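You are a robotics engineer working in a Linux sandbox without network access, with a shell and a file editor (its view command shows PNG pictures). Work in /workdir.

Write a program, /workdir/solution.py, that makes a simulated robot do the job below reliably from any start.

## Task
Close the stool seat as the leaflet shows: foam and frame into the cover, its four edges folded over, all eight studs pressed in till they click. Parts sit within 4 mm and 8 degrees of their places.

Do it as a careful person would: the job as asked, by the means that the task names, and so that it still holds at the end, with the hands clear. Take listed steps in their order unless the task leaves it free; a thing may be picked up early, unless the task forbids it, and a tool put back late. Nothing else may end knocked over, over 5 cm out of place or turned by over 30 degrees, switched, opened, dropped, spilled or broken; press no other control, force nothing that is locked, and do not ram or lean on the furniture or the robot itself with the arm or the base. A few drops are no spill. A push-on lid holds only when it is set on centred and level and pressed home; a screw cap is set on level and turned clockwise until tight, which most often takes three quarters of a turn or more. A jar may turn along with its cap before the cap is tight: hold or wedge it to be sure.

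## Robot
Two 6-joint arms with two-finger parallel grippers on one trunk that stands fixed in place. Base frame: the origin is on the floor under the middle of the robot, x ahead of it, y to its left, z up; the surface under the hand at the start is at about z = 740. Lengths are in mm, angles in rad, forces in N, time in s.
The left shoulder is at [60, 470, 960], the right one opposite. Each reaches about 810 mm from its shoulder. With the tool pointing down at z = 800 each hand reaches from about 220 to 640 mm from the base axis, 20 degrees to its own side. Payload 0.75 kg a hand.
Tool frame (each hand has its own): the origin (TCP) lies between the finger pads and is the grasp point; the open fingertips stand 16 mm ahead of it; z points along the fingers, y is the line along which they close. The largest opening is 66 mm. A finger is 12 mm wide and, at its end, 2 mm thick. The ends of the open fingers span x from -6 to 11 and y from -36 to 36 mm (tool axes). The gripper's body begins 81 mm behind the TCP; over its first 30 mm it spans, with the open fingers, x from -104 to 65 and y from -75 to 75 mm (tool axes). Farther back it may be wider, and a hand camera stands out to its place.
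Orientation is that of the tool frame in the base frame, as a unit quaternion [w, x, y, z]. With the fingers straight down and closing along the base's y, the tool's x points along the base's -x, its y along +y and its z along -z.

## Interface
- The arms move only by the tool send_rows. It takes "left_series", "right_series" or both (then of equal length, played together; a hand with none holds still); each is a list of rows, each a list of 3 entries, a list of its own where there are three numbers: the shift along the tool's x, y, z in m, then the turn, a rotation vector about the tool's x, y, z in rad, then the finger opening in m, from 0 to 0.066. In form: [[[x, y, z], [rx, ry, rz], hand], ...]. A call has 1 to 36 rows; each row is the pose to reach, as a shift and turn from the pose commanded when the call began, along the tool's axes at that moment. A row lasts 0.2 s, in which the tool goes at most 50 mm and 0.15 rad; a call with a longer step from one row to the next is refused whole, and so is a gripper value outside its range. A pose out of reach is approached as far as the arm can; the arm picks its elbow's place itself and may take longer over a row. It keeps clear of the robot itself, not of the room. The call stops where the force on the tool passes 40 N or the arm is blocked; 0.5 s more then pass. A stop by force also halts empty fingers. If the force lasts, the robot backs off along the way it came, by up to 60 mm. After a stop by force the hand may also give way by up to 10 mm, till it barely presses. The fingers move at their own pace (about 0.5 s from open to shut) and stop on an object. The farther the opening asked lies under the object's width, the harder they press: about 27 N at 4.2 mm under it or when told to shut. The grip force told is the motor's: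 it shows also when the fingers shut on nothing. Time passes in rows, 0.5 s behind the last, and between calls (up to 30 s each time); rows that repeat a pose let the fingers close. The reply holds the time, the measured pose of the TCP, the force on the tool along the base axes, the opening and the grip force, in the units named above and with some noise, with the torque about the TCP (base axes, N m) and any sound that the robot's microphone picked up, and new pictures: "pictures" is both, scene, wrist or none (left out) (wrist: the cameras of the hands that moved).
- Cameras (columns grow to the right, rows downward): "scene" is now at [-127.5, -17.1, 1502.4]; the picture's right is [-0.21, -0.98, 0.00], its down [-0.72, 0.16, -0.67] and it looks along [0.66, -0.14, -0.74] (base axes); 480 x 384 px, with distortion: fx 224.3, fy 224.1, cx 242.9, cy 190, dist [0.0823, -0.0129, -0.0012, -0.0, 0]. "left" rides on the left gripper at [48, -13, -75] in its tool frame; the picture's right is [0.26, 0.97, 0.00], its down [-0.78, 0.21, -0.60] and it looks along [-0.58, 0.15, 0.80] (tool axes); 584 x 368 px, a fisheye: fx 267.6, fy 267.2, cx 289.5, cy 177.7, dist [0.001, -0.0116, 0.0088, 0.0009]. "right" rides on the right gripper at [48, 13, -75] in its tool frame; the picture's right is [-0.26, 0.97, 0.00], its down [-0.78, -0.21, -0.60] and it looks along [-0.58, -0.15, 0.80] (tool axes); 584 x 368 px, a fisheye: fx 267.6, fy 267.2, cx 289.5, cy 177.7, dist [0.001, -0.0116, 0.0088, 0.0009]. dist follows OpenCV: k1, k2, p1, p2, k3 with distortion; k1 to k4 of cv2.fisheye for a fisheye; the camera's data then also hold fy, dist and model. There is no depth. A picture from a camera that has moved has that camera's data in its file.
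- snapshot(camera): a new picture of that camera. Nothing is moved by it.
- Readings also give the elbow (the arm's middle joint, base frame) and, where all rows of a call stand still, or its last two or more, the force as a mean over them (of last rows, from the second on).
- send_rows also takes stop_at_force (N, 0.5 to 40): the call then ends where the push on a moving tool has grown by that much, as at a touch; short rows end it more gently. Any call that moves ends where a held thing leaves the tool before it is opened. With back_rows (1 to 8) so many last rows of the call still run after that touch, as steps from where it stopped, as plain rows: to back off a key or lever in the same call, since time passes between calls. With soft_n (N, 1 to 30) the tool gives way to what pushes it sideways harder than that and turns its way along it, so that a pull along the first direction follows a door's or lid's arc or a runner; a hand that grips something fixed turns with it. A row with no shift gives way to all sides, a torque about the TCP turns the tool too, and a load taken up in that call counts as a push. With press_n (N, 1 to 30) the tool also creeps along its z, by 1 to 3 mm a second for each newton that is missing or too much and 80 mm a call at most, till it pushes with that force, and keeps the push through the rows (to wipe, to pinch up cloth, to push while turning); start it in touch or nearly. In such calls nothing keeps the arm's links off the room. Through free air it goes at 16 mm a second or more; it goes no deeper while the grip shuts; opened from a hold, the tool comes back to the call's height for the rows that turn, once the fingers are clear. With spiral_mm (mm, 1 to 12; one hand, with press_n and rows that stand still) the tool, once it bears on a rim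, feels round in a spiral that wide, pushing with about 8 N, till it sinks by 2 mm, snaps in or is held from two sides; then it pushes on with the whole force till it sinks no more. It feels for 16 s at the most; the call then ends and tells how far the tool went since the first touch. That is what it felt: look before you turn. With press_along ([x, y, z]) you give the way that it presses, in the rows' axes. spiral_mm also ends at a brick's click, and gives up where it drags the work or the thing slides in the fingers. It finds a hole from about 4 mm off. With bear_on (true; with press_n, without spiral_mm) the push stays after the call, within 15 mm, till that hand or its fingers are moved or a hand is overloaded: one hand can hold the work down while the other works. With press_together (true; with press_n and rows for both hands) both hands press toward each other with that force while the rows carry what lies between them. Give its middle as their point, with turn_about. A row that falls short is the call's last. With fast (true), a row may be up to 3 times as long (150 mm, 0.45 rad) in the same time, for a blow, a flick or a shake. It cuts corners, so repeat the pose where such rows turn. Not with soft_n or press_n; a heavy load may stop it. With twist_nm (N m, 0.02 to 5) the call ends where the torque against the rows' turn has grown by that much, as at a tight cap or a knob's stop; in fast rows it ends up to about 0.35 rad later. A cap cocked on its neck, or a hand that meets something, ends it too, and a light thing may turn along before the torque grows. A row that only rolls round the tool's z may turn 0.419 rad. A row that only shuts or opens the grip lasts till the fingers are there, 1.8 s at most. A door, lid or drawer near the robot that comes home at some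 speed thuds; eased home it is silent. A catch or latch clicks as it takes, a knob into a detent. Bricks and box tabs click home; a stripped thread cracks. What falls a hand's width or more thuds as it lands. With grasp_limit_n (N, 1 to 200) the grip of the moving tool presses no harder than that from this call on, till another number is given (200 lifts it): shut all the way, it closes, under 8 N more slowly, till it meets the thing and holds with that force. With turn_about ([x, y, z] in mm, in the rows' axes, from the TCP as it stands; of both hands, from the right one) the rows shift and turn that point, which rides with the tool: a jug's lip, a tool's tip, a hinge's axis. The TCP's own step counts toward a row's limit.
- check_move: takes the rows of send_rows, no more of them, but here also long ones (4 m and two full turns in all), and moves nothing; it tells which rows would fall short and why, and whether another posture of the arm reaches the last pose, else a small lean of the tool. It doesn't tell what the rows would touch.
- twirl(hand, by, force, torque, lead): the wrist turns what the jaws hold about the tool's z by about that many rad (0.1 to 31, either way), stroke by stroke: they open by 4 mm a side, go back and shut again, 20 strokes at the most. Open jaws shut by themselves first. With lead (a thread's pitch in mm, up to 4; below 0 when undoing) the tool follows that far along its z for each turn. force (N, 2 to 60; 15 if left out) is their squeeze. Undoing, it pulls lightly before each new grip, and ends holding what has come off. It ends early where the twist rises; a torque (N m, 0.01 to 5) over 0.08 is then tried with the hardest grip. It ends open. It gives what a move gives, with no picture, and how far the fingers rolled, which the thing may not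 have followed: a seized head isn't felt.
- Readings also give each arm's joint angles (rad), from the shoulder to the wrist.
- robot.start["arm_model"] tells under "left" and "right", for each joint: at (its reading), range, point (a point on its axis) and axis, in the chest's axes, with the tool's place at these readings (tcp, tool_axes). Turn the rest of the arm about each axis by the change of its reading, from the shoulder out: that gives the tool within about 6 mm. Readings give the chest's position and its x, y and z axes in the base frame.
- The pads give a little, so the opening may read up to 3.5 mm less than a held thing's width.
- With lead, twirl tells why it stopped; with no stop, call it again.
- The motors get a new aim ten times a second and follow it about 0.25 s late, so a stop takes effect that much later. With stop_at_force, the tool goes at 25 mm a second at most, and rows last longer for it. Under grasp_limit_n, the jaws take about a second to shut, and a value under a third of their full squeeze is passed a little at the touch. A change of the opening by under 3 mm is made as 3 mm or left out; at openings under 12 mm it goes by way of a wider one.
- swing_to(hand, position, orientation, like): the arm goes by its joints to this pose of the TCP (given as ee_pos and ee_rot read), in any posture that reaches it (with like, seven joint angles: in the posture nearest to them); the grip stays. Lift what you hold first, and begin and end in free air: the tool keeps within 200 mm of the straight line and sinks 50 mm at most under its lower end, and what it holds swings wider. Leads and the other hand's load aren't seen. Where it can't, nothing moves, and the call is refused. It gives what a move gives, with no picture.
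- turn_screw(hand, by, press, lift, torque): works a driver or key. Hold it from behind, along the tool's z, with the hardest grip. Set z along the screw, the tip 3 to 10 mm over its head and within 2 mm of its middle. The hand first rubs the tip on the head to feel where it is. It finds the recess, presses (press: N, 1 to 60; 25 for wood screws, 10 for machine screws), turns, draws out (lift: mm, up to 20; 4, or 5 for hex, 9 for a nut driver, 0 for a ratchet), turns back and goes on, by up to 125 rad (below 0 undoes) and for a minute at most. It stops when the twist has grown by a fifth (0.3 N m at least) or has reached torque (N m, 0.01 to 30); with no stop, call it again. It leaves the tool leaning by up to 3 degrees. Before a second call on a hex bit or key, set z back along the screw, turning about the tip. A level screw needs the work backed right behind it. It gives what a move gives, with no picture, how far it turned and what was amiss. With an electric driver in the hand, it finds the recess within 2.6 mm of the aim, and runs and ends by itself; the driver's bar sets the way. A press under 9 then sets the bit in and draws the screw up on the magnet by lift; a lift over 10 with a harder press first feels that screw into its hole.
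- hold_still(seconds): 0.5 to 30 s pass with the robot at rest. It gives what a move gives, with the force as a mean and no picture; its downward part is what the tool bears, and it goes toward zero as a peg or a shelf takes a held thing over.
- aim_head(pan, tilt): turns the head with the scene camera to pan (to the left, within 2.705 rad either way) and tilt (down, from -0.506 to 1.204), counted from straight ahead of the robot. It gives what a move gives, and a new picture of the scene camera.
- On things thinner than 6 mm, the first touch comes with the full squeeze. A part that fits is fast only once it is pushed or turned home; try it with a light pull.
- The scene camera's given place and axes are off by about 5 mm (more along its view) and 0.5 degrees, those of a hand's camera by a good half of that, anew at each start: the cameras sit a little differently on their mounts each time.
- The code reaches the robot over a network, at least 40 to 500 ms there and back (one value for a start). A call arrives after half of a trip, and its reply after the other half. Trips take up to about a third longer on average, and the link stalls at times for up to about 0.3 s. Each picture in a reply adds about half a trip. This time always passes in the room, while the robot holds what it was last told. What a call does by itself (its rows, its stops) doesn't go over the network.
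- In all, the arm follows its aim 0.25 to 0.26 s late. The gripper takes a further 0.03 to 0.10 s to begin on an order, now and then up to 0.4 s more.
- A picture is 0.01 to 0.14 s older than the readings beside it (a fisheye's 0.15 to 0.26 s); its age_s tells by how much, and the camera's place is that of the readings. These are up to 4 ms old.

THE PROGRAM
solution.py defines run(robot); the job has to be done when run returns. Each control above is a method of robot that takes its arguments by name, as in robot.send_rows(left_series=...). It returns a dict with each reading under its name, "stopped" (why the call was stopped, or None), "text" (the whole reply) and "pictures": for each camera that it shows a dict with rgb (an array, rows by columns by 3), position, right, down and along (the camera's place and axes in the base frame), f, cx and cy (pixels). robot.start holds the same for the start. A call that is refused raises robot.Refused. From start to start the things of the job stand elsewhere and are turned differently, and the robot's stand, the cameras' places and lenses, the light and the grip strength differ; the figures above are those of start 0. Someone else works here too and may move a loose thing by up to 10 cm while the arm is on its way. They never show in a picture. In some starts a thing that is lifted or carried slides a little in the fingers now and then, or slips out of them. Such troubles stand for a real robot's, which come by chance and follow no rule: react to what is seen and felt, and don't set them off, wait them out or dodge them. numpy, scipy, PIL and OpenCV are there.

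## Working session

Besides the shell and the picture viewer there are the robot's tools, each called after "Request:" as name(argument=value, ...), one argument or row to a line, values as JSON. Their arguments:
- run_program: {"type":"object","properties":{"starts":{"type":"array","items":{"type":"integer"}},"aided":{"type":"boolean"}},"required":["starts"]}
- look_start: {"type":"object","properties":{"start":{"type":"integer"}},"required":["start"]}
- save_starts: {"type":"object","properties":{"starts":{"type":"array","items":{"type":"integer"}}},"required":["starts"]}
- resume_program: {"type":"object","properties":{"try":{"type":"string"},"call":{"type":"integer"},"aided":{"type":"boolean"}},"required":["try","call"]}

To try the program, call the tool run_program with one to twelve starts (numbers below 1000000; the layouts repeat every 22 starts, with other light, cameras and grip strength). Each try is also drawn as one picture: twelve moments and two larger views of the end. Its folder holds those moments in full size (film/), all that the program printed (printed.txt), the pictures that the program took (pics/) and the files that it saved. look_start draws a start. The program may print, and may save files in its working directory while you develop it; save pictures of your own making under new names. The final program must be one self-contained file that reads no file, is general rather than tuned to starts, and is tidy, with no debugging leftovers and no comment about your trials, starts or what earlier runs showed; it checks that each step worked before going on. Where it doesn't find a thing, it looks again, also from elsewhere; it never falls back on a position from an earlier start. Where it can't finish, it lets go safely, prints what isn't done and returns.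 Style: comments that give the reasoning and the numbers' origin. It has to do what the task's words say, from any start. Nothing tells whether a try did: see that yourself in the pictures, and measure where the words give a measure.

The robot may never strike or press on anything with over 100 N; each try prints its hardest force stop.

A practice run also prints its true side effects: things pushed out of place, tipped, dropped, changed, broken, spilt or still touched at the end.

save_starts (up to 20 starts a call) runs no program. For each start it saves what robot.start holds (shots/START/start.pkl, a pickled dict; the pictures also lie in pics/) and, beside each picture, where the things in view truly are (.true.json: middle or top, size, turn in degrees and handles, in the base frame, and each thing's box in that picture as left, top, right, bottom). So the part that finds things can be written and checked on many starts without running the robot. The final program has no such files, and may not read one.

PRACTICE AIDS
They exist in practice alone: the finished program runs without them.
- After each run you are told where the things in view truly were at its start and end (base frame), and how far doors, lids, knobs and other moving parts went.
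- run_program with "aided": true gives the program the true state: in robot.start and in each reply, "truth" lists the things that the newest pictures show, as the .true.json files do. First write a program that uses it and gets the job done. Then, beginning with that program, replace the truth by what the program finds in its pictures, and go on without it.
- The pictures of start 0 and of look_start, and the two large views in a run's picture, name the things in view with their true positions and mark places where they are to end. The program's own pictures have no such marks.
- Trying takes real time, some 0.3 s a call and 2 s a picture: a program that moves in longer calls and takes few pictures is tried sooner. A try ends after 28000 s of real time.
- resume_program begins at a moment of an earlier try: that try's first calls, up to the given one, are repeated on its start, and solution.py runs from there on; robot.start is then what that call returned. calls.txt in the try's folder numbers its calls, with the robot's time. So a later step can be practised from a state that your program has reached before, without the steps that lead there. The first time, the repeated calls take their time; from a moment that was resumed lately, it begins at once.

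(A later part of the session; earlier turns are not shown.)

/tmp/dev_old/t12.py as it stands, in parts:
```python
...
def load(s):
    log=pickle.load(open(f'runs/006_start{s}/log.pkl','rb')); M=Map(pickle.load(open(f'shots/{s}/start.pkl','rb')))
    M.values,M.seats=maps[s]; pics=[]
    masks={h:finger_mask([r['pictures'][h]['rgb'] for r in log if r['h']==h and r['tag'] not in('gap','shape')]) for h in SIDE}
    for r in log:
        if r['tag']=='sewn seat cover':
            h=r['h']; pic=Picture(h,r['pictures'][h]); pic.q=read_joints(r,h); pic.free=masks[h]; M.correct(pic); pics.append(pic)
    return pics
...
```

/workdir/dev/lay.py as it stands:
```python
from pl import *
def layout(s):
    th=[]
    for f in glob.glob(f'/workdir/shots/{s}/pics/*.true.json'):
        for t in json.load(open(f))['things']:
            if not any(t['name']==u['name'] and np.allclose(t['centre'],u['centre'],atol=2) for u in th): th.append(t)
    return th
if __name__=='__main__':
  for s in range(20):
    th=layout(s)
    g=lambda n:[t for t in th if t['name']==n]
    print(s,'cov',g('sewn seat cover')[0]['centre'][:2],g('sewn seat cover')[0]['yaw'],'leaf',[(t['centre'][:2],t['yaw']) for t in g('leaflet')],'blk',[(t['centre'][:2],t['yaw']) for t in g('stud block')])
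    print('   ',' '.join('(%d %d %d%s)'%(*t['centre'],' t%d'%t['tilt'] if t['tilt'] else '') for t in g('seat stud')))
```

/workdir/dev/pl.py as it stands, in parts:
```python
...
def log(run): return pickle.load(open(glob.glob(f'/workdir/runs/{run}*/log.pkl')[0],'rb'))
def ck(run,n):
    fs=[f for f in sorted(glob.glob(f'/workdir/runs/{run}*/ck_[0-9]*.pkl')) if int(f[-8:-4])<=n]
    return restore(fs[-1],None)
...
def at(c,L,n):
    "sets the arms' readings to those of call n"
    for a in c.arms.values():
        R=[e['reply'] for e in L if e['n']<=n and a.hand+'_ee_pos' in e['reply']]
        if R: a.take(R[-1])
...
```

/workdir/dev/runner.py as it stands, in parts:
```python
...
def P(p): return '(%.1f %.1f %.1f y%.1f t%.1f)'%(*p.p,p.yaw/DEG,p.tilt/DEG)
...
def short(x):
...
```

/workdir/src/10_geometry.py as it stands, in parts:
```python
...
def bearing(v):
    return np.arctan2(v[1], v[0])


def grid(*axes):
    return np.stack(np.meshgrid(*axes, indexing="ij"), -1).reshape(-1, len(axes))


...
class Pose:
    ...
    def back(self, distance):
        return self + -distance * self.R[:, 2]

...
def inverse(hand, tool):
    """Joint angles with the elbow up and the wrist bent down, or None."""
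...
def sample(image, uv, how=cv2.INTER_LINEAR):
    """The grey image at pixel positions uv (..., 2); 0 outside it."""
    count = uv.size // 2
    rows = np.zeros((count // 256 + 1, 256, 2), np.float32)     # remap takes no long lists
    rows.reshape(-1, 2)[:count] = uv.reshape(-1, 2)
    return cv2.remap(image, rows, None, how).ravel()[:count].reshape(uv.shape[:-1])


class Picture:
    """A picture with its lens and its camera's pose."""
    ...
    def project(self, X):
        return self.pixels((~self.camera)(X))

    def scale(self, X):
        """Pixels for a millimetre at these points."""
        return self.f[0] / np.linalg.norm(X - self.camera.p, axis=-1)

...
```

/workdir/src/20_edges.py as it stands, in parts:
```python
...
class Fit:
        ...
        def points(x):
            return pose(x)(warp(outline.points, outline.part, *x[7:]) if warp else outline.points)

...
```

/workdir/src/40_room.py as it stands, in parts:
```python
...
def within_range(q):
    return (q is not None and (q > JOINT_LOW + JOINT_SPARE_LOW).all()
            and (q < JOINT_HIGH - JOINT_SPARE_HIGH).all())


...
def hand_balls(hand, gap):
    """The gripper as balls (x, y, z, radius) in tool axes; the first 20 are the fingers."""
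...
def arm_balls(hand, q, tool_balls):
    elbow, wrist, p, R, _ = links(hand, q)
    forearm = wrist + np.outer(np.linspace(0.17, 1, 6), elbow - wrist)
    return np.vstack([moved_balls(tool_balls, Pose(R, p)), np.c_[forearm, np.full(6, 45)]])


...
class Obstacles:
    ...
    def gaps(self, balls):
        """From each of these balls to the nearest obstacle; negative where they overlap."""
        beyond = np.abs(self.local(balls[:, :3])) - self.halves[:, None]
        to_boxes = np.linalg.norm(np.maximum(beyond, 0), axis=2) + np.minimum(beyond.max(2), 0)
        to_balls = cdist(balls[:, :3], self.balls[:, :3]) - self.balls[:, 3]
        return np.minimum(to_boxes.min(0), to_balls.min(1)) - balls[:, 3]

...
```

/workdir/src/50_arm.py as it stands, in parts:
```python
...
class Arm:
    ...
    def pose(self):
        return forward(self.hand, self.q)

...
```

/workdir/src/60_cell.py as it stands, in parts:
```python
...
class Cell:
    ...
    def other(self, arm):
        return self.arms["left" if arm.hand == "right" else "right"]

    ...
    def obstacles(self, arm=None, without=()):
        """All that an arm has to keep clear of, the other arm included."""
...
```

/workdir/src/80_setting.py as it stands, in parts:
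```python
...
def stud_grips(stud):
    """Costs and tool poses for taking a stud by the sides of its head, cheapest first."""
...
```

```bash
cd /workdir; cut -c1-190 runs/055_start0/trace.txt | grep -v "checkpoint\|sight -> block" | awk '$1>=198' | grep -v "fit ->\|see_held\|see_eyelet\|grip -> .* 66 \|sight -> cover n\|note_studs -> . known; $" | head -150
```

```text
 198 fold 1
 198   draw_cover [403.   0. 740.]
 201   inspect -> set() seat(0.4 0.0 44.0 y-0.2 t0.0)T(407 -1 794 y89 t0)T(409 -3 764 y-91 t0)[('right', 132.5), ('back ', 132.4), ('front', 132.4), ('left ', 132.5)]
 202   grip -> right 0 0.0 at [419.19 -79.3  982.64] F[-8.4 -8.2 -3.6]
 209   !! heard thud stopped None fold
 213   inspect -> {1} seat(-0.2 -0.1 44.0 y-0.2 t0.0)T(407 -1 794 y89 t0)T(409 -2 764 y-91 t0)[('right', 132.6), ('back ', 132.5), ('front', -0.0), ('left ', 132.6)]
 213 fold 3
 213   draw_cover [364.   0. 740.]
 227     locate -> cover(368.1 5.7 740.4 y90.7 t0.0)T(369 2 764 y-89 t0)
 229   inspect -> {1} seat(0.0 1.0 44.0 y-0.0 t0.0)T(368 3 794 y91 t0)T(371 0 764 y-89 t0)[('right', 132.6), ('back ', 132.6), ('front', -0.0), ('left ', 132.7)]
 230   grip -> left 0 0.0 at [331.78 100.75 979.44] F[  6.6 -11.1   2.7]
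 247   inspect -> {1, 3} seat(0.5 1.8 44.0 y0.1 t0.0)T(368 3 794 y91 t0)T(371 0 764 y-89 t0)[('right', 132.7), ('back ', 2.3), ('front', -0.0), ('left ', 132.8)]
 247 fold 0
 247   draw_cover [364.   0. 740.]
 249   inspect -> {1, 3} seat(1.1 1.6 44.0 y-0.1 t0.0)T(368 3 794 y91 t0)T(371 0 764 y-89 t0)[('right', 132.7), ('back ', 2.3), ('front', -0.0), ('left ', 132.8)]
 250   grip -> left 0 0.0 at [285.66   0.58 988.5 ] F[-2.4  8.6 -3.2]
 257   !! heard thud stopped None fold
 261   inspect -> {0, 1, 3} seat(0.4 1.6 44.0 y0.1 t0.0)T(368 2 794 y91 t0)T(372 0 764 y-89 t0)[('right', 132.8), ('back ', 2.3), ('front', -0.0), ('left ', -0.0)]
 261 fold 2
 261   draw_cover [364.   0. 740.]
 264   inspect -> {0, 1, 3} seat(0.5 1.8 44.0 y0.1 t0.0)T(368 2 794 y91 t0)T(372 0 764 y-89 t0)[('right', 132.8), ('back ', 2.3), ('front', -0.0), ('left ', -0.0)]
 265   grip -> right 0 0.0 at [278.83 -13.57 989.24] F[-3.1 -6.2 -1. ]
 271   !! heard thud stopped None fold
 275   inspect -> {0, 1, 2, 3} seat(0.1 1.8 44.0 y0.0 t0.0)T(369 3 794 y91 t0)T(372 1 764 y-89 t0)[('right', -0.0), ('back ', 2.2), ('front', -0.0), ('left ', -0.0)]
 275 set_stud
 275   take_stud
 275     study stud(646.8 44.8 753.0 y-31.0 t62.8) sure=True pin=0
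 277         note_studs -> 8 known; (638 54 759 t0 p7)
 277       see_stud -> stud(638.1 54.0 759.0 y142.7 t0.3) sure=True pin=7T(641 48 754 t0)
 279         note_studs -> 8 known; (639 54 761 t1 p9)
 279       see_stud -> stud(639.5 53.6 760.9 y142.7 t0.5) sure=True pin=9T(641 48 754 t0)
 281     grip -> left 36 36.0 at [564.52  44.65 828.34] F[ 14.6 -16.8  -2. ]
 283       note_studs -> 8 known; (637 53 758 t1 p10)
 283     see_stud -> stud(637.2 52.6 758.1 y142.7 t0.6) sure=True pin=10T(641 48 754 t0)
 286       note_studs -> 8 known; (638 52 758 t1 p12)
 286     see_stud -> stud(637.6 52.4 757.9 y142.7 t1.2) sure=True pin=12T(641 48 754 t0)
 296     grip -> left 0 18.6 at [640.13  52.2  757.4 ] F[ 8.8 -5.9 -0.3]
 298   plan_setting -> [6, -1.6305430114925747]
 315   lower -> True 1.3@5.2/0.0 1.6@2.6/0.0 1.3@1.5/0.0 0.7@0.7/0.0 1.0@0.6/0.0 0.9@-1.3/0.0 0.9@-3.4/0.0 1.0@-5.7/-0.2 0.2@-7.2/0.1 0.3@-9.6/-0.0 0.0@-11.6/-0.1 0.4@-14.9/-1.4 Fz[5 2 2 2 2
 316   grip -> left 36 35.5 at [423.02 120.78 814.45] F[-3.1  2.  -0.3]
 318   see_seated -> [423.67 122.41 821.43]T(425 121 807 t0)
 318 set_stud
 318   take_stud
 320     grip -> right 36 35.8 at [ 323.13 -440.96  994.74] F[ 1.  -0.3 -0.5]
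 322       note_studs -> 7 known; (623 -246 762 t0 p7) (645 -304 762 t0 p8)
 322     see_stud -> stud(623.2 -246.0 762.0 y147.4 t0.4) sure=True pin=7T(622 -252 754 t0)
 324       note_studs -> 7 known; (623 -246 763 t0 p8) (645 -304 763 t0 p8)
 324     see_stud -> stud(623.2 -246.1 762.6 y147.4 t0.1) sure=True pin=8T(622 -252 754 t0)
 328     grip -> right 0 18.6 at [ 625.63 -244.36  760.29] F[-7.9 -3.   2.4]
 330   plan_setting -> [7, 1.4718511555064315]
 347   lower -> True 2.1@4.2/0.0 0.8@3.3/0.0 0.0@3.1/0.0 0.3@0.5/0.0 0.3@0.2/0.0 0.5@-2.1/0.0 0.4@-3.4/0.0 0.6@-6.5/-1.0 0.7@-7.3/-0.8 0.4@-7.9/0.8 0.4@-11.4/0.3 0.2@-13.1/0.7 Fz[2 3 2 0 1 2
 348   grip -> right 36 35.5 at [ 427.23 -107.85  814.46] F[-9.7 -6.9  1.8]
 350   see_seated -> [ 427.8  -108.91  821.37]T(428 -114 807 t0)
 350 set_stud
 350   take_stud
 351     grip -> left 36 35.5 at [326.48 441.89 994.52] F[ 9.3 -0.7  1.5]
 353       note_studs -> 5 known; (632 199 759 t2 p3)
 353     see_stud -> stud(631.7 199.1 759.4 y-171.6 t1.6) sure=True pin=3T(635 194 754 t0)
 356       note_studs -> 5 known; (633 199 758 t4 p3)
 356     see_stud -> stud(632.9 199.3 758.4 y-171.6 t3.9) sure=True pin=3T(635 194 754 t0)
 361     grip -> left 0 18.6 at [635.86 199.42 756.51] F[-2.3  2.2  3.2]
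 363   plan_setting -> [2, -0.23967650284787534]
 376     !! heard thud stopped None set_stud/lower
 380   lower -> True 0.7@6.0/0.0 1.2@2.9/0.0 1.0@2.8/0.0 1.2@0.5/0.0 0.7@-1.7/0.0 0.2@-2.0/0.0 0.2@-2.9/0.0 0.8@-5.9/-0.4 1.2@-7.9/-0.8 1.6@-8.1/0.6 0.8@-9.8/1.9 0.7@-12.7/2.0 Fz[4 2 2 3 2 2
 381   grip -> left 36 35.5 at [470.18  76.91 814.58] F[-5.9  6.1  1. ]
 383   see_seated -> [469.48  78.07 821.05]T(470 74 807 t0)
 383 set_stud
 383   take_stud
 384     grip -> right 36 35.5 at [ 327.05 -440.36  994.39] F[9.7 0.  1.8]
 386       note_studs -> 4 known; (645 -304 763 t1 p8)
 386     see_stud -> stud(644.9 -304.3 762.9 y-149.5 t0.7) sure=True pin=8T(643 -310 754 t0)
 391       note_studs -> 4 known; (645 -304 763 t0 p8)
 391     see_stud -> stud(644.8 -304.0 762.8 y-149.5 t0.3) sure=True pin=8T(643 -310 754 t0)
 396     grip -> right 0 18.6 at [ 646.77 -304.39  760.58] F[-11.9  -4.2   3.7]
 398   plan_setting -> [3, 0.78010464523338]
 415   lower -> True 0.3@6.6/0.0 0.8@2.7/0.0 0.8@1.9/0.0 0.7@1.0/0.0 0.5@-0.5/0.0 0.2@-1.1/0.0 0.3@-3.3/0.0 0.5@-5.8/-0.3 0.5@-6.8/0.5 0.2@-10.0/0.0 0.3@-12.6/-1.1 0.2@-14.7/-2.2 Fz[5 3 2 3 
 416   grip -> right 36 35.5 at [469.76 -61.16 811.83] F[-10.   -9.8   0.9]
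 418   see_seated -> [471.04 -61.03 821.34]T(471 -66 807 t0)
 418 set_stud
 418   take_stud
 418     grip -> right 36 35.5 at [463.88 -69.39 854.72] F[ 8.9  9.8 -2.7]
 420       note_studs -> 3 known; (737 -468 763 t1 p10) (690 -382 763 t0 p9)
 420     see_stud -> stud(690.2 -382.5 763.3 y-113.9 t0.4) sure=True pin=9T(688 -388 754 t0)
 422       note_studs -> 3 known; (737 -468 763 t0 p12) (691 -382 763 t0 p9)
 422     see_stud -> stud(690.6 -382.2 762.7 y-113.9 t0.2) sure=True pin=9T(688 -388 754 t0)
 429     grip -> right 0 18.6 at [ 692.98 -381.57  760.85] F[15.3  1.1  0.8]
 431   plan_setting -> [5, 0.0844527405976172]
 448   lower -> True 1.2@5.8/0.0 1.0@2.7/0.0 0.5@1.9/0.0 0.6@0.8/0.0 0.5@0.6/0.0 0.5@-1.4/0.0 0.3@-2.6/0.0 1.2@-6.0/-0.5 0.9@-7.5/-0.6 1.1@-9.0/-0.0 0.6@-10.6/0.9 0.8@-12.5/1.9 Fz[2 1 2 1 2 
 449   grip -> right 36 35.5 at [ 309.65 -109.67  812.05] F[-1.1 -7.1  1.8]
 451   see_seated -> [ 311.08 -111.99  820.72]T(311 -115 807 t0)
 451 set_stud
 451   take_stud
 452     grip -> left 36 35.5 at [326.61 440.53 995.29] F[ 9.7 -2.   1.7]
 454       note_studs -> 2 known; (706 301 758 t1 p8)
 454     see_stud -> stud(705.5 301.3 758.2 y-147.8 t0.7) sure=True pin=8T(711 295 754 t0)
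 456       note_studs -> 2 known; (707 301 757 t1 p10)
 456     see_stud -> stud(706.8 301.1 757.2 y-147.8 t0.9) sure=True pin=10T(711 295 754 t0)
 460     grip -> left 0 18.6 at [709.29 301.34 755.34] F[-14.7   4.2   2.7]
 462   plan_setting -> [4, -1.9951270808152137]
 479   lower -> True 1.1@5.7/0.0 0.5@4.9/0.0 1.1@0.5/0.0 0.7@0.4/0.0 0.5@-1.5/0.0 0.4@-1.8/0.0 0.3@-3.6/0.0 0.3@-5.4/0.1 0.1@-7.6/-0.0 0.9@-9.9/-0.4 0.6@-10.7/0.4 0.9@-11.9/2.0 Fz[2 3 1 2 1 
 480   grip -> left 36 35.5 at [306.81 117.94 817.4 ] F[ 1.9 -0.8 -0.6]
 482   see_seated -> [306.8  119.17 822.44]T(308 119 807 t0)
 482 set_stud
 482   take_stud
 483     grip -> right 36 35.5 at [ 325.5  -439.55  994.09] F[10.7  2.5  2.7]
 485       note_studs -> 1 known; (736 -469 765 t1 p12)
 485     see_stud -> stud(736.5 -468.7 764.8 y-143.7 t0.9) sure=True pin=12T(735 -474 754 t0)
 488       note_studs -> 1 known; (737 -469 764 t0 p12)
 488     see_stud -> stud(737.4 -468.7 764.1 y-143.7 t0.4) sure=True pin=12T(735 -474 754 t0)
 493     grip -> right 0 18.6 at [ 739.66 -468.65  762.36] F[-10.8  -0.6   4. ]
 495   plan_setting -> [1, 1.9690532657864295]
 512   lower -> True 0.8@6.3/0.0 1.5@2.6/0.0 1.5@2.1/0.0 1.1@-0.2/0.0 0.7@0.0/0.0 0.2@-2.3/0.0 1.5@-3.4/0.0 1.6@-4.0/1.5 0.7@-6.3/2.2 0.1@-9.5/2.0 0.1@-11.8/1.7 0.1@-14.0/1.2 Fz[2 3 3 3 2 3 
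 513   grip -> right 36 35.5 at [263.94 -64.7  813.42] F[-6.8 -8.4  2.1]
 515   see_seated -> [265.26 -65.45 821.2 ]T(266 -69 807 t0)
 515 set_stud
 515   take_stud
 515     sweep 1 14
 542       note_studs -> 1 known; ?(214 440 755 t0 p0)
 548       note_studs -> 2 known; (531 248 747 t177 p0)
 548     study stud(531.1 247.7 747.2 y3.9 t176.8) sure=True pin=0
 550         note_studs -> 2 known; (529 247 746 t180 p9)
 550       see_stud -> stud(529.3 246.9 745.6 y-52.4 t179.7) sure=True pin=9T(533 244 754 t180)
 551     grip -> left 36 35.5 at [504.87 295.54 823.33] F[ 7.6 -2.1 -4.4]
 553       note_studs -> 2 known; (531 246 746 t180 p15)
 553     see_stud -> stud(530.8 246.3 745.5 y-52.4 t179.9) sure=True pin=15T(533 244 754 t180)
 555       note_studs -> 2 known; (531 246 746 t180 p17)
 555     see_stud -> stud(530.6 246.3 745.9 y-52.4 t179.7) sure=True pin=17T(533 244 754 t180)
 561     grip -> left 0 18.6 at [531.01 243.39 744.4 ] F[-6.5  0.9  5. ]
 563   lay_down left
 567     grip -> left 36 35.5 at [440.4  470.6  747.99] F[-8.3  3.9  3.9]
 568   study stud(440.4 469.7 752.2 y86.4 t95.4) sure=False pin=0
 571       note_studs -> 3 known; (438 472 748 t91 p8) ?(438 490 755 t0 p0)
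 571     see_stud -> stud(437.6 472.0 747.6 y-87.9 t91.4) sure=True pin=8T(441 461 750 t92)
 571 set_stud
 571   take_stud
 572     grip -> left 36 35.5 at [444.2  525.92 828.58] F[10.6  3.7 -3.4]
 574     TROUBLE in see_stud a stud is not where it was
 574 recover
 580   locate -> cover(370.4 5.4 740.3 y90.5 t0.0)T(369 2 764 y-89 t0)
 580 set_stud
 580   take_stud
 580     study stud(214.0 440.0 755.0 y0.0 t0.0) sure=False pin=0
 583       TROUBLE in see_stud a stud is not where it was
 583 recover
 588   locate -> cover(370.5 5.4 740.3 y90.5 t0.0)T(369 2 764 y-89 t0)
 588 set_stud
 588   take_stud
 588     sweep 1 14
 619   TROUBLE in take_stud no loose stud is to be seen
 619 recover
```

```bash
cd /workdir/dev; cut -c1-190 ../runs/055_start0/trace.txt | awk '$1>=619' | grep -v "grip -> .* 66 \|sight -> \|known; $\|checkp" | tail -30;  python3 pl.py 055_start0 2 1 571 574 580 583
```

```text
 623   take_stud
 623     sweep 1 14
 655   TROUBLE in take_stud no loose stud is to be seen
 655 recover
 661   locate -> cover(370.4 5.4 740.3 y90.5 t0.0)T(369 2 764 y-89 t0)
 661 set_stud
 661   take_stud
 661     sweep 1 14
 693   TROUBLE in take_stud no loose stud is to be seen
 693 recover
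 698   locate -> cover(370.5 5.4 740.3 y90.5 t0.0)T(369 2 764 y-89 t0)
 698 set_stud
 698   take_stud
 698     sweep 1 14
 728   TROUBLE in take_stud no loose stud is to be seen
 728 recover
 732   locate -> cover(370.5 5.4 740.3 y90.5 t0.0)T(369 2 764 y-89 t0)
 732 set_stud
 732   take_stud
 732     sweep 1 14
 736       note_studs -> 1 known; ?(442 460 755 t0 p0)
 755       note_studs -> 2 known; (432 -77 824 t89 p14)
 756     grip -> right 36 35.5 at [ 450.01 -106.5   895.16] F[ 4.9  3.4 -3. ]
 758     TROUBLE in see_stud a stud is not where it was
 758 recover
 764   locate -> cover(370.4 5.4 740.3 y90.5 t0.0)T(369 2 764 y-89 t0)
 764 set_stud
 764   take_stud
 764     study stud(442.0 460.0 755.0 y0.0 t0.0) sure=False pin=0
 766       TROUBLE in see_stud a stud is not where it was
```

View /workdir/view/a.png

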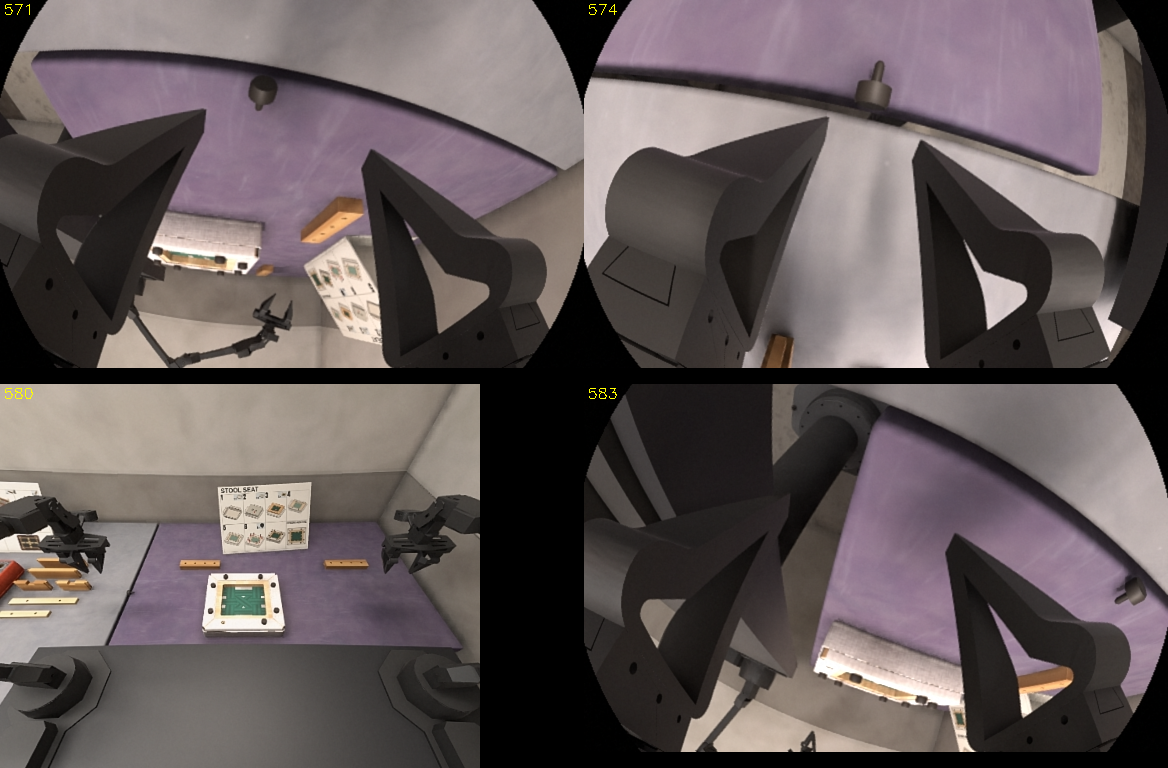

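```bash
cd /workdir/dev; cat > t3.py <<'E'
from lay import *
def hints(pic,points):
    uv, rim = pic.project(points)[:, None], 21 * pic.scale(points)[:, None, None] * RING
    light = np.log(cv2.GaussianBlur(pic.vivid, (0, 0), 0.7) + 3)
    step=np.sort(sample(light, uv + rim),1)[:,2]-sample(light,uv[:,0])
    out=[]
    while len(out)<25:
        b=step.argmax(); out.append((points[b],step[b])); k=np.linalg.norm(points-points[b],axis=1)>25; points,step=points[k],step[k]
    return out
for s in range(20):
    st=pickle.load(open(f'/workdir/shots/{s}/start.pkl','rb')); pic=Picture('scene',st['pictures']['scene'])
    S=np.array([t['centre'] for t in json.load(open(glob.glob(f'/workdir/shots/{s}/pics/*scene.true.json')[0]))['things'] if t['name']=='seat stud'])
    H=hints(pic,grid(np.arange(230,830,3.),np.arange(-600,470,3.),[758.]))
    print(s,len(S),' '.join(('%.2f' if np.linalg.norm(S[:,:2]-p[:2],axis=1).min()<30 else '(%.2f)')%v for p,v in H[:16]))
E
python3 t3.py
```

```text
0 8 0.81 (0.81) (0.69) 0.68 0.65 (0.64) 0.63 (0.62) (0.59) (0.58) (0.58) (0.57) (0.57) 0.57 (0.56) (0.54)
1 5 (0.93) 0.66 (0.66) (0.62) 0.60 (0.59) (0.59) (0.55) 0.52 (0.50) (0.49) (0.48) (0.46) (0.43) 0.42 (0.39)
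2 7 (0.98) (0.97) (0.88) 0.83 (0.74) (0.69) 0.67 (0.66) (0.66) 0.65 (0.65) (0.61) (0.56) (0.56) 0.54 (0.53)
3 7 (1.22) (1.05) (0.84) 0.81 0.80 0.79 (0.77) 0.76 0.74 0.70 0.68 (0.68) (0.65) (0.63) (0.61) (0.60)
4 6 (0.90) 0.77 0.76 0.71 (0.71) (0.70) 0.70 (0.69) (0.64) 0.64 (0.55) (0.53) (0.52) 0.49 (0.47) (0.47)
5 7 (1.16) (0.97) (0.81) 0.80 (0.78) (0.65) (0.62) 0.60 (0.59) 0.57 (0.54) 0.53 (0.51) (0.49) (0.48) (0.43)
6 7 (1.31) (1.05) 0.84 0.80 (0.78) 0.70 0.67 (0.64) 0.62 (0.59) (0.53) (0.52) (0.51) (0.49) (0.46) (0.46)
7 6 (1.30) 1.01 1.01 0.87 (0.84) (0.79) (0.78) 0.72 (0.72) (0.67) (0.63) (0.60) (0.60) (0.58) (0.55) (0.55)
8 5 0.55 (0.53) (0.53) (0.52) (0.47) (0.45) (0.43) (0.41) 0.40 (0.39) (0.39) 0.36 (0.33) (0.32) (0.32) 0.30
9 7 (0.76) 0.73 (0.70) 0.70 0.67 0.66 0.65 0.63 (0.60) (0.59) (0.58) (0.57) (0.55) (0.55) (0.55) (0.54)
10 6 (0.88) (0.82) (0.78) (0.72) 0.71 (0.70) 0.68 (0.64) (0.63) (0.62) 0.60 (0.59) (0.58) (0.50) (0.48) (0.48)
11 5 (1.08) (0.77) (0.76) 0.74 (0.70) (0.66) (0.64) 0.62 (0.61) 0.61 (0.53) (0.53) (0.52) (0.51) (0.51) (0.50)
12 5 (1.01) (0.99) (0.90) (0.88) (0.72) (0.69) (0.69) (0.68) 0.66 (0.65) (0.65) (0.64) (0.62) (0.58) (0.51) (0.49)
13 7 (0.83) (0.67) 0.58 0.57 0.57 (0.56) (0.51) 0.51 (0.50) (0.50) (0.48) (0.47) (0.43) (0.40) (0.40) (0.40)
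14 4 0.83 0.81 (0.77) (0.74) (0.73) (0.72) (0.68) (0.62) (0.62) (0.57) (0.56) (0.54) (0.53) (0.50) (0.48) (0.46)
15 7 0.76 (0.60) 0.56 (0.56) (0.54) (0.52) (0.52) (0.51) (0.50) (0.49) 0.49 (0.47) (0.46) (0.46) (0.45) 0.45
16 3 (0.76) (0.71) (0.67) (0.67) (0.66) 0.65 (0.64) 0.52 (0.50) (0.49) (0.47) (0.46) (0.46) (0.44) (0.43) (0.42)
17 6 (1.04) (0.92) (0.89) 0.70 (0.66) 0.63 (0.61) (0.60) 0.58 (0.56) 0.52 (0.45) (0.41) (0.41) (0.38) (0.37)
18 8 (0.99) (0.65) (0.61) 0.58 (0.55) (0.55) (0.55) (0.53) 0.53 0.52 (0.51) (0.51) (0.50) (0.49) (0.49) (0.48)
19 7 (0.95) (0.85) (0.83) (0.80) (0.76) (0.73) 0.66 (0.66) (0.64) (0.61) (0.57) (0.52) (0.48) (0.47) (0.46) (0.46)
```

```bash
cd /workdir/dev; cat > t3.py <<'E'
from pl import *
L=log('055_start0'); c=ck('055_start0',143); a=c.arms['left']
for e in L:
    if 104<e['n']<141 and ('left_series' in e['args'] or e['args'].get('hand')=='left' or e['n']==135):
        at(c,L,e['n']); print(e['n'],e['tag'],len(e['args'].get('left_series',[])),a.pose.p,a.read/DEG,e['aims']['left']/DEG,a.force,e['reply']['time_s'])
e=[e for e in L if e['n']==136][0]
print(np.array([np.r_[np.array(r[0])*1000,r[1]] for r in e['args']['left_series']])[:10]); print(e['reply']['text'][:700])
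print(c.arms['right'].pose.p)
E
python3 t3.py
```

```text
105 put_in/take_part/grip 3 [385.72 235.21 777.36] [ 42.65  37.18  94.38 -13.71  64.66 147.71] [ 42.55  37.1   94.09 -13.91  65.09 147.88] [-4.   1.6  5. ] 261.2
106 put_in/take_part 3 [385.19 240.09 778.31] [ 42.32  36.96  94.81 -13.97  65.1  147.48] [ 42.55  37.1   94.09 -13.91  65.09 147.88] [  8.4 -10.   -5.7] 262.5
107 put_in/take_part 12 [383.6  243.35 880.9 ] [ 42.11  26.09  91.26 -12.78  80.03 143.81] [ 42.14  34.42  94.9  -14.24  65.12 147.37] [-0.8  2.1 -7. ] 265.5
108 put_in/draw_cover 22 [ 330.91  440.04 1011.1 ] [  6.33 -15.68 116.14   1.39  78.12   6.59] [ 42.14  23.76  90.13 -12.77  80.42 143.48] [10.1 -2.2  0.7] 270.6
135 put_in 36 [551.75 235.99 925.96] [ 35.87  36.9   65.14 -28.91  74.15  62.8 ] [  6.29 -17.23 116.22   1.43  78.1    6.78] [-13.2   9.5  -1.4] 334.3
136 put_in 10 [548.06 184.26 912.29] [ 39.8   39.59  62.64 -27.69  69.98  61.99] [ 36.12  36.44  64.   -28.92  74.07  62.86] [ 6.8 -4.4  1.6] 336.3
137 recover 0 [549.51 187.87 910.41] [ 39.4   39.71  62.75 -27.63  69.97  61.19] [ 39.8   39.59  62.64 -27.69  69.98  61.99] [ 3.  -1.4  4.7] 337.1
138 recover 36 [ 330.75  440.78 1024.  ] [  6.41 -16.25 114.16   1.08  80.47   6.82] [ 39.8   39.59  62.64 -27.69  69.98  61.99] [1.3 0.  3.9] 345.7
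139 recover 1 [ 330.18  440.75 1013.3 ] [  6.42 -16.09 116.08   1.09  78.31   6.7 ] [  6.55 -16.33 114.69   1.16  79.53   6.7 ] [1.7 0.1 3.9] 346.5
[[  19.21  -23.42   -7.82    0.04    0.      0.03]
 [  39.46  -45.54  -16.11    0.08    0.01    0.06]
 [  60.91  -66.54  -24.89    0.13    0.01    0.09]
 [  83.33  -86.21  -34.08    0.17    0.02    0.12]
 [ 106.68 -104.52  -43.62    0.21    0.03    0.14]
 [ 131.02 -121.52  -53.53    0.24    0.04    0.17]
 [ 156.07 -137.03  -63.69    0.28    0.05    0.2 ]
 [ 181.9  -151.11  -74.09    0.32    0.06    0.23]
 [ 200.45 -160.11  -81.51    0.35    0.07    0.25]
 [ 209.87 -164.34  -85.26    0.36    0.07    0.26]]
time_s: 336.3
left_ee_pos: [547.5, 177.3, 912.8]
left_ee_rot: [0.221, -0.121, 0.963, 0.094]
left_force: [6.8, -4.4, 1.6]
left_wrist_torque: [0.11, 0.25, -0.12]
left_finger_gap: 15.4
left_grasp_force: 27.1
left_joint angles: [0.695, 0.691, 0.0, 1.094, -0.483, 1.222, 1.082]
left_elbow: [242.1, 318.1, 1153.0]
left hand out of reach, approached as far as the arm can: row 5 (row 5: the arm would meet the other arm; short by 14.0 mm and 0.017 rad)
right_ee_pos: [405.3, 101.9, 841.3]
right_ee_rot: [-0.197, 0.67, 0.687, 0.2]
right_force: [-2.7, -6.0, -0.8]
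right_wrist_torque: [0.11, 0.1, -0.09]
right_finger_gap: 65.9
right_grasp_force: 0.0
right_joint angles: [0.93, 1.005, 0.0, 0.768, 0.414, 0.937, 
[406.14 105.27 846.91]
```

```bash
cd /workdir; cut -c1-230 runs/055_start1/trace.txt | grep -v "checkpoint\|sight -> block" | grep -v "fit ->\|see_held\|see_eyelet\|grip -> .* 66 \|sight -> cover n\|note_studs -> . known; $\|see_load\|locate" | awk '$1<385' | cut -c1-170 | sed -n '1,200p' | grep -v "plan_setting\|grip\|see_seated"
```

```text
   0 survey
   6   see_room -> wall -610 leaflet(689.5 -128.9 739.9 y2.9 t0.0) block left(589.4 304.7 740.0 y90.0 t0.0) block right(588.7 -349.5 740.0 y90.1 t0.0)
   7   calibrate right .
  26   calibrate right .
  45   calibrate left .
  64   see_room -> wall -626 leaflet(699.0 -143.0 739.9 y2.3 t0.0) block left(602.2 294.5 740.0 y89.4 t0.0) block right(594.2 -364.0 740.0 y89.5 t0.0)
  64   sweep 8 6
  66     note_studs -> 2 known; (721 423 762 t0 p0) (677 329 761 t0 p2)
  68     note_studs -> 4 known; (696 -542 761 t1 p0) (712 -418 761 t0 p9)
  75     note_studs -> 4 known; (647 129 761 t0 p4)
  77     note_studs -> 4 known; ?(710 -426 755 t0 p0)
  77 put_in foam
  77   take_part foam
  78     draw_cover [403.   0. 740.]
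  92     sight -> foam n117/234 s0.99 (398.5 287.7 740.3 y-1.8 t0.0)T(391 292 760 y-1 t0)
  94     sight -> foam n87/234 s0.99 (398.3 287.6 740.6 y-1.7 t0.1)T(391 292 760 y-1 t0)
 100   watch right foam
 122 put_in frame
 122   take_part frame
 125     sight -> frame n101/334 s1.00 (408.7 -331.6 739.9 y177.4 t0.3)T(410 -327 750 y-2 t0)
 128     sight -> frame n92/334 s1.00 (409.2 -331.5 739.2 y177.4 t0.2)T(410 -327 750 y-2 t0)
 134   watch left frame
 151 fold 1
 151   draw_cover [403.   0. 740.]
 153   inspect -> set() seat(-0.3 1.6 44.0 y-0.1 t0.0)T(397 -11 794 y-88 t0)T(399 -11 764 y-88 t0)[('left ', 132.3), ('front', 132.3), ('right', 132.3), ('back ', 132.3)]
 163   !! heard thud stopped None fold
 167   inspect -> {1} seat(-0.2 1.2 44.0 y-0.0 t0.0)T(397 -11 794 y-88 t0)T(399 -11 764 y-88 t0)[('left ', 132.4), ('front', -0.0), ('right', 132.4), ('back ', 132.4)]
 167 fold 3
 167   draw_cover [364.   0. 740.]
 191   inspect -> {1} seat(1.2 0.4 44.0 y0.1 t0.0)T(365 4 794 y-90 t0)T(367 3 764 y-90 t0)[('left ', 132.5), ('front', -0.0), ('right', 132.5), ('back ', 132.5)]
 198   !! heard thud stopped None fold
 202   inspect -> {1, 3} seat(1.7 0.1 44.0 y0.0 t0.0)T(365 4 794 y-90 t0)T(367 3 764 y-90 t0)[('left ', 132.6), ('front', -0.0), ('right', 132.6), ('back ', -0.0)]
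 202 fold 0
 202   draw_cover [364.   0. 740.]
 205   inspect -> {1, 3} seat(1.0 0.5 44.0 y-0.1 t0.0)T(365 4 794 y-90 t0)T(367 3 764 y-90 t0)[('left ', 132.6), ('front', -0.0), ('right', 132.6), ('back ', -0.0)]
 212   !! heard thud stopped None fold
 216   inspect -> {0, 1, 3} seat(1.2 0.4 44.0 y0.0 t0.0)T(366 4 794 y-90 t0)T(367 2 764 y-90 t0)[('left ', -0.0), ('front', -0.0), ('right', 132.7), ('back ', -0.0)]
 216 fold 2
 216   draw_cover [364.   0. 740.]
 219   inspect -> {0, 1, 3} seat(1.2 0.5 44.0 y0.1 t0.0)T(366 4 794 y-90 t0)T(367 2 764 y-90 t0)[('left ', -0.0), ('front', -0.0), ('right', 132.7), ('back ', -0.0)]
 226   !! heard thud stopped None fold
 230   inspect -> {0, 1, 2, 3} seat(1.3 0.2 44.0 y0.1 t0.0)T(366 4 794 y-90 t0)T(367 3 764 y-90 t0)[('left ', -0.0), ('front', -0.0), ('right', -0.0), ('back ', -0.0)]
 230 set_stud
 230   take_stud
 234       note_studs -> 5 known; (615 -3 762 t0 p12) (646 132 763 t0 p7)
 234     see_stud -> stud(645.8 132.0 762.8 y120.3 t0.2) sure=True pin=7T(640 139 754 t0)
 237       note_studs -> 5 known; (646 132 763 t0 p9)
 237     see_stud -> stud(645.7 131.9 763.1 y120.3 t0.4) sure=True pin=9T(640 139 754 t0)
 260   lower -> True 0.5@6.6/0.0 1.1@2.9/0.0 1.1@2.0/0.0 0.7@0.7/0.0 0.4@-0.2/0.0 0.5@-2.3/0.0 1.2@-2.1/0.0 0.4@-5.8/-0.7 0.4@-6.9/-0.1 0.4@-10.5/-1.0 0.3@-12.1/-1.6 0.5@
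 263 set_stud
 263   take_stud
 267       note_studs -> 4 known; (695 -541 763 t1 p6)
 267     see_stud -> stud(695.4 -540.7 762.6 y144.1 t0.5) sure=True pin=6T(698 -532 754 t0)
 269       note_studs -> 4 known; (696 -541 763 t0 p7)
 269     see_stud -> stud(695.6 -540.7 762.8 y144.1 t0.3) sure=True pin=7T(698 -532 754 t0)
 295   lower -> True 0.7@4.4/0.0 0.4@4.4/0.0 0.7@2.4/0.0 0.4@0.6/0.0 0.3@-0.3/0.0 0.3@-2.7/0.0 0.6@-4.1/0.0 0.4@-5.3/0.2 1.7@-6.9/0.7 1.4@-7.4/2.8 0.5@-10.6/2.6 0.3@-13.5
 298 set_stud
 298   take_stud
 301       note_studs -> 3 known; (718 422 764 t0 p8)
 301     see_stud -> stud(718.4 421.8 763.9 y-159.3 t0.0) sure=True pin=8T(709 429 754 t0)
 304       note_studs -> 3 known; (718 422 764 t0 p8)
 304     see_stud -> stud(718.4 421.8 763.7 y-159.3 t0.2) sure=True pin=8T(709 429 754 t0)
 328   lower -> True 0.8@4.5/0.0 0.6@4.7/0.0 0.9@2.3/0.0 0.8@-0.3/0.0 0.6@-0.2/0.0 0.2@-1.2/0.0 0.5@-3.3/0.0 1.0@-4.9/0.6 0.5@-8.1/-0.1 0.3@-9.7/-0.2 0.4@-11.3/0.0 0.2@-1
 331 set_stud
 331   take_stud
 334       note_studs -> 2 known; (615 0 763 t0 p13)
 334     see_stud -> stud(614.9 0.2 763.2 y110.9 t0.3) sure=True pin=13T(610 6 754 t0)
 334   TROUBLE in take_stud a stud is harder to get at than it seemed
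 334 recover
 339 set_stud
 339   take_stud
 339     study stud(710.0 -426.0 755.0 y0.0 t0.0) sure=False pin=0
 342         note_studs -> 2 known; (713 -417 762 t0 p8)
 342       see_stud -> stud(712.9 -417.1 762.0 y-147.4 t0.1) sure=True pin=8T(713 -410 754 t0)
 345       note_studs -> 2 known; (712 -417 764 t1 p8)
 345     see_stud -> stud(711.5 -417.5 763.7 y-147.4 t0.7) sure=True pin=8T(713 -410 754 t0)
 347       note_studs -> 2 known; (712 -417 763 t0 p9)
 347     see_stud -> stud(712.1 -417.4 763.2 y-147.4 t0.2) sure=True pin=9T(713 -410 754 t0)
 371   lower -> True 0.0@6.2/0.0 0.7@2.5/0.0 0.6@2.5/0.0 1.2@-0.6/0.0 0.9@-1.3/0.0 0.8@-2.1/0.0 0.3@-2.1/0.0 1.6@-2.6/2.4 1.1@-6.0/2.1 1.6@-7.9/3.2 0.7@-14.1/-0.0 0.8@-14
 374 set_stud
 374   take_stud
 374     make_room stud(614.9 0.2 763.2 y110.9 t0.3) sure=True pin=13
 374 recover
 379 set_stud
 379   take_stud
 379     make_room stud(614.9 0.2 763.2 y110.9 t0.3) sure=True pin=13
 379 recover
 382 set_stud
 382   take_stud
 382     make_room stud(614.9 0.2 763.2 y110.9 t0.3) sure=True pin=13
 382 recover
```

```bash
cd /workdir/dev; cat > t3.py <<'E'
from pl import *
L=log('055_start1'); c=ck('055_start1',382)
print({n:P(p) for n,p in c.things.items()}); print([short(s) for s in c.studs])
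stud=[s for s in c.studs if abs(s.pose.p[1])<20][0]
for arm in c.arms.values():
    around, balls = c.obstacles(arm, (stud, c.other(arm))), hand_balls(arm.hand, STUD_GAP)
    rows=[]
    for cost,tool in stud_grips(stud.pose):
        tools=[tool, tool.back(25), tool.back(60)]; qs=[inverse(arm.hand,t) for t in tools]
        if any(q is None for q in qs): continue
        ok=all(within_range(q) for q in qs)
        g=np.min([around.gaps(arm_balls(arm.hand,q,balls)) for q in qs],0)
        rows.append((cost,ok,bearing(-tool.R[:,0])/DEG,np.arccos(-tool.R[2,2])/DEG,qs[0]/DEG,g[:20].min(),g[20:].min(),g[20:].argmin()+20))
    print(arm.hand,len(rows))
    for r in rows[:14]: print('%.1f %s az%.0f lean%.0f %s f%.1f b%.1f #%d'%r)
E
python3 t3.py
```

```text
{'cover': '(370.4 -0.3 740.2 y89.5 t0.0)', 'leaflet': '(699.0 -143.0 739.9 y2.3 t0.0)', 'block left': '(604.8 292.1 740.4 y89.0 t0.3)', 'block right': '(592.3 -359.0 745.8 y88.7 t1.3)'}
['stud(614.9 0.2 763.2 y110.9 t0.3) sure=True pin=13']
right 26
0.6 False az30 lean40 [ 42.57  72.11  30.8  -12.99  38.5   19.93] f18.8 b3.6 #34
0.6 False az45 lean40 [39.22 71.04 32.98  6.28 36.29 -9.51] f18.8 b15.1 #34
0.6 False az60 lean40 [ 35.98  77.26  20.32  20.99  46.91 -33.53] f18.8 b23.6 #33
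0.9 False az15 lean45 [ 46.33  74.34  28.66 -33.61  41.62  49.72] f18.7 b-10.6 #34
0.9 False az30 lean45 [ 42.87  67.93  41.82 -20.    27.41  27.08] f18.7 b-7.1 #34
0.9 False az45 lean45 [ 39.08  67.14  43.44   9.98  24.9  -13.26] f18.7 b7.4 #34
0.9 False az60 lean45 [ 35.44  70.94  35.63  30.73  35.11 -43.84] f18.7 b16.6 #33
1.1 False az30 lean40 [ 42.57  71.83  30.93 -12.95  38.65  19.87] f21.1 b5.5 #34
1.1 False az45 lean40 [39.22 70.76 33.09  6.26 36.45 -9.48] f21.1 b16.4 #34
1.1 False az60 lean40 [ 35.98  76.91  20.6   20.96  46.99 -33.49] f21.1 b25.3 #33
1.3 False az15 lean50 [ 46.98  71.04  38.11 -45.84  34.44  62.2 ] f18.7 b-21.3 #34
1.3 False az30 lean50 [ 43.15  65.82  48.98 -32.78  18.78  39.91] f18.7 b-14.2 #34
1.3 False az45 lean50 [ 38.95  65.11  50.46  17.84  15.29 -21.15] f18.7 b1.5 #34
1.3 False az60 lean50 [ 34.92  68.41  43.58  43.99  27.87 -57.22] f18.7 b9.8 #33
left 26
0.5 False az-60 lean40 [ 35.95  76.95  20.96  21.13  46.62 -33.74] f18.8 b23.1 #29
0.5 False az-45 lean40 [39.18 70.9  33.27  6.34 36.14 -9.59] f18.8 b14.0 #34
0.5 False az-30 lean40 [ 42.54  71.94  31.15 -13.01  38.31  19.94] f18.8 b3.1 #34
0.8 False az-60 lean45 [ 35.4   70.82  35.87  30.85  35.02 -44.  ] f18.7 b16.0 #29
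0.8 False az-45 lean45 [ 39.04  67.05  43.64  10.08  24.8  -13.38] f18.7 b6.0 #34
0.8 False az-30 lean45 [ 42.83  67.82  42.04 -20.03  27.29  27.1 ] f18.7 b-7.8 #34
0.9 False az-15 lean45 [ 46.3   74.14  29.07 -33.73  41.43  49.86] f18.7 b-10.6 #34
1.1 False az-60 lean40 [ 35.95  76.61  21.21  21.1   46.71 -33.69] f21.1 b24.9 #29
1.1 False az-45 lean40 [39.18 70.62 33.39  6.32 36.3  -9.56] f21.1 b15.3 #34
1.1 False az-30 lean40 [ 42.54  71.66  31.27 -12.96  38.47  19.89] f21.1 b5.1 #34
1.3 False az-75 lean50 [ 31.53  81.33  17.02  43.51  49.95 -62.78] f18.7 b22.3 #29
1.3 False az-60 lean50 [ 34.88  68.32  43.76  44.15  27.83 -57.42] f18.7 b9.1 #29
1.3 False az-45 lean50 [ 38.91  65.04  50.62  18.04  15.22 -21.37] f18.7 b1.3 #34
1.3 False az-30 lean50 [ 43.12  65.73  49.16 -32.87  18.68  39.99] f18.7 b-15.1 #34
```

```bash
cd /workdir/dev; python3 lay.py | cut -c1-200
```

```text
0 cov [382.0, -153.0] -88.0 leaf [] blk []
    (641 48 754) (533 244 754 t180) (635 194 754) (711 295 754) (688 -388 754) (622 -252 754) (735 -474 754) (643 -310 754)
1 cov [418.0, -10.0] -86.0 leaf [] blk [([596.0, -360.0], -90.0), ([596.0, 300.0], -90.0)]
    (640 139 754) (564 260 754) (698 -532 754) (580 -196 754) (713 -410 754)
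2 cov [402.0, -26.0] -97.0 leaf [] blk [([546.0, 300.0], -90.0), ([546.0, -360.0], -90.0)]
    (585 94 754) (533 174 754) (641 206 754) (609 -174 754) (739 -346 754) (597 -220 754) (485 -509 754)
3 cov [394.0, -57.0] -101.0 leaf [] blk [([546.0, -360.0], -90.0)]
    (689 220 754) (613 215 754) (614 292 754) (554 158 754) (692 -342 754) (621 -356 754) (606 -290 754)
4 cov [393.0, -56.0] -82.0 leaf [] blk [([546.0, -360.0], -90.0)]
    (710 252 754) (672 202 754) (745 297 754) (472 -290 754) (616 -396 754) (580 -234 754)
5 cov [395.0, -44.0] -87.0 leaf [] blk [([546.0, -360.0], -90.0), ([564.0, 286.0], -85.0)]
    (546 142 754) (419 413 754) (616 126 754) (505 193 754 t180) (612 -363 754) (603 -203 754) (691 -310 754)
6 cov [378.0, -67.0] -91.0 leaf [] blk [([545.0, -429.0], -78.0), ([546.0, 250.0], -90.0)]
    (555 129 754) (728 268 754) (605 276 754) (571 -146 754) (604 -395 754 t180) (580 -302 754) (625 -399 754)
7 cov [376.0, 13.0] -95.0 leaf [] blk [([556.0, -370.0], -87.0), ([546.0, 300.0], -90.0)]
    (598 219 754) (614 283 754) (643 -380 754) (594 -175 754) (424 -225 754) (617 -333 754 t180)
8 cov [461.0, -52.0] -89.0 leaf [] blk [([577.0, -386.0], -97.0)]
    (721 304 754) (533 -395 750 t90) (750 -403 754) (643 -177 754) (639 -414 754)
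9 cov [395.0, -94.0] -93.0 leaf [] blk [([596.0, 250.0], -90.0), ([596.0, -410.0], -90.0)]
    (601 9 754) (572 327 762 t3) (725 311 754) (654 384 754) (637 -47 754) (658 -346 754) (584 -280 754)
10 cov [376.0, -21.0] -87.0 leaf [([747.0, 10.0], -91.0)] blk [([546.0, 300.0], -90.0), ([546.0, -360.0], -90.0)]
    (651 337 754) (493 167 754) (637 295 754) (658 -322 754) (579 -133 754) (611 -210 754)
11 cov [378.0, -65.0] -92.0 leaf [([691.0, -75.0], -92.0)] blk [([596.0, -410.0], -90.0)]
    (738 324 754) (675 -368 754) (695 -549 754) (749 -329 754) (637 -559 754)
12 cov [420.0, -38.0] 101.0 leaf [] blk [([596.0, -410.0], -90.0)]
    (615 387 754) (659 -471 754) (713 -420 754) (774 -322 754) (646 -411 754)
13 cov [364.0, 16.0] -90.0 leaf [] blk [([546.0, -360.0], -90.0), ([546.0, 300.0], -90.0)]
    (676 377 754) (557 160 754) (682 250 754) (629 -308 754) (670 -375 754) (444 -503 754) (555 -214 754)
14 cov [389.0, -16.0] -84.0 leaf [] blk [([546.0, -360.0], -90.0), ([546.0, 300.0], -90.0)]
    (588 136 754) (610 261 754) (505 -201 754) (699 -370 754)
15 cov [376.0, -30.0] -94.0 leaf [([748.0, -98.0], -85.0)] blk [([546.0, -360.0], -90.0)]
    (593 389 754) (671 228 754) (726 245 754) (519 317 762 t1) (592 -22 754) (699 -440 754) (599 -124 754)
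16 cov [376.0, -111.0] -96.0 leaf [] blk [([596.0, -410.0], -90.0)]
    (786 -364 754) (648 -202 754) (736 -414 754)
17 cov [393.0, -86.0] -93.0 leaf [] blk [([596.0, -410.0], -90.0)]
    (596 -39 754) (532 281 754 t180) (594 -541 754) (749 -305 754) (681 -281 754) (579 -253 754)
18 cov [371.0, -11.0] -95.0 leaf [] blk [([546.0, -360.0], -90.0)]
    (421 183 754) (673 202 754) (495 190 754) (612 186 754) (519 -237 754) (709 -472 754) (652 -375 754) (645 -454 754)
19 cov [394.0, -64.0] -92.0 leaf [] blk [([596.0, -360.0], -90.0)]
    (719 290 754) (594 190 754) (595 210 754 t180) (778 -376 754) (594 -143 754) (695 -337 754) (572 -187 754)
```

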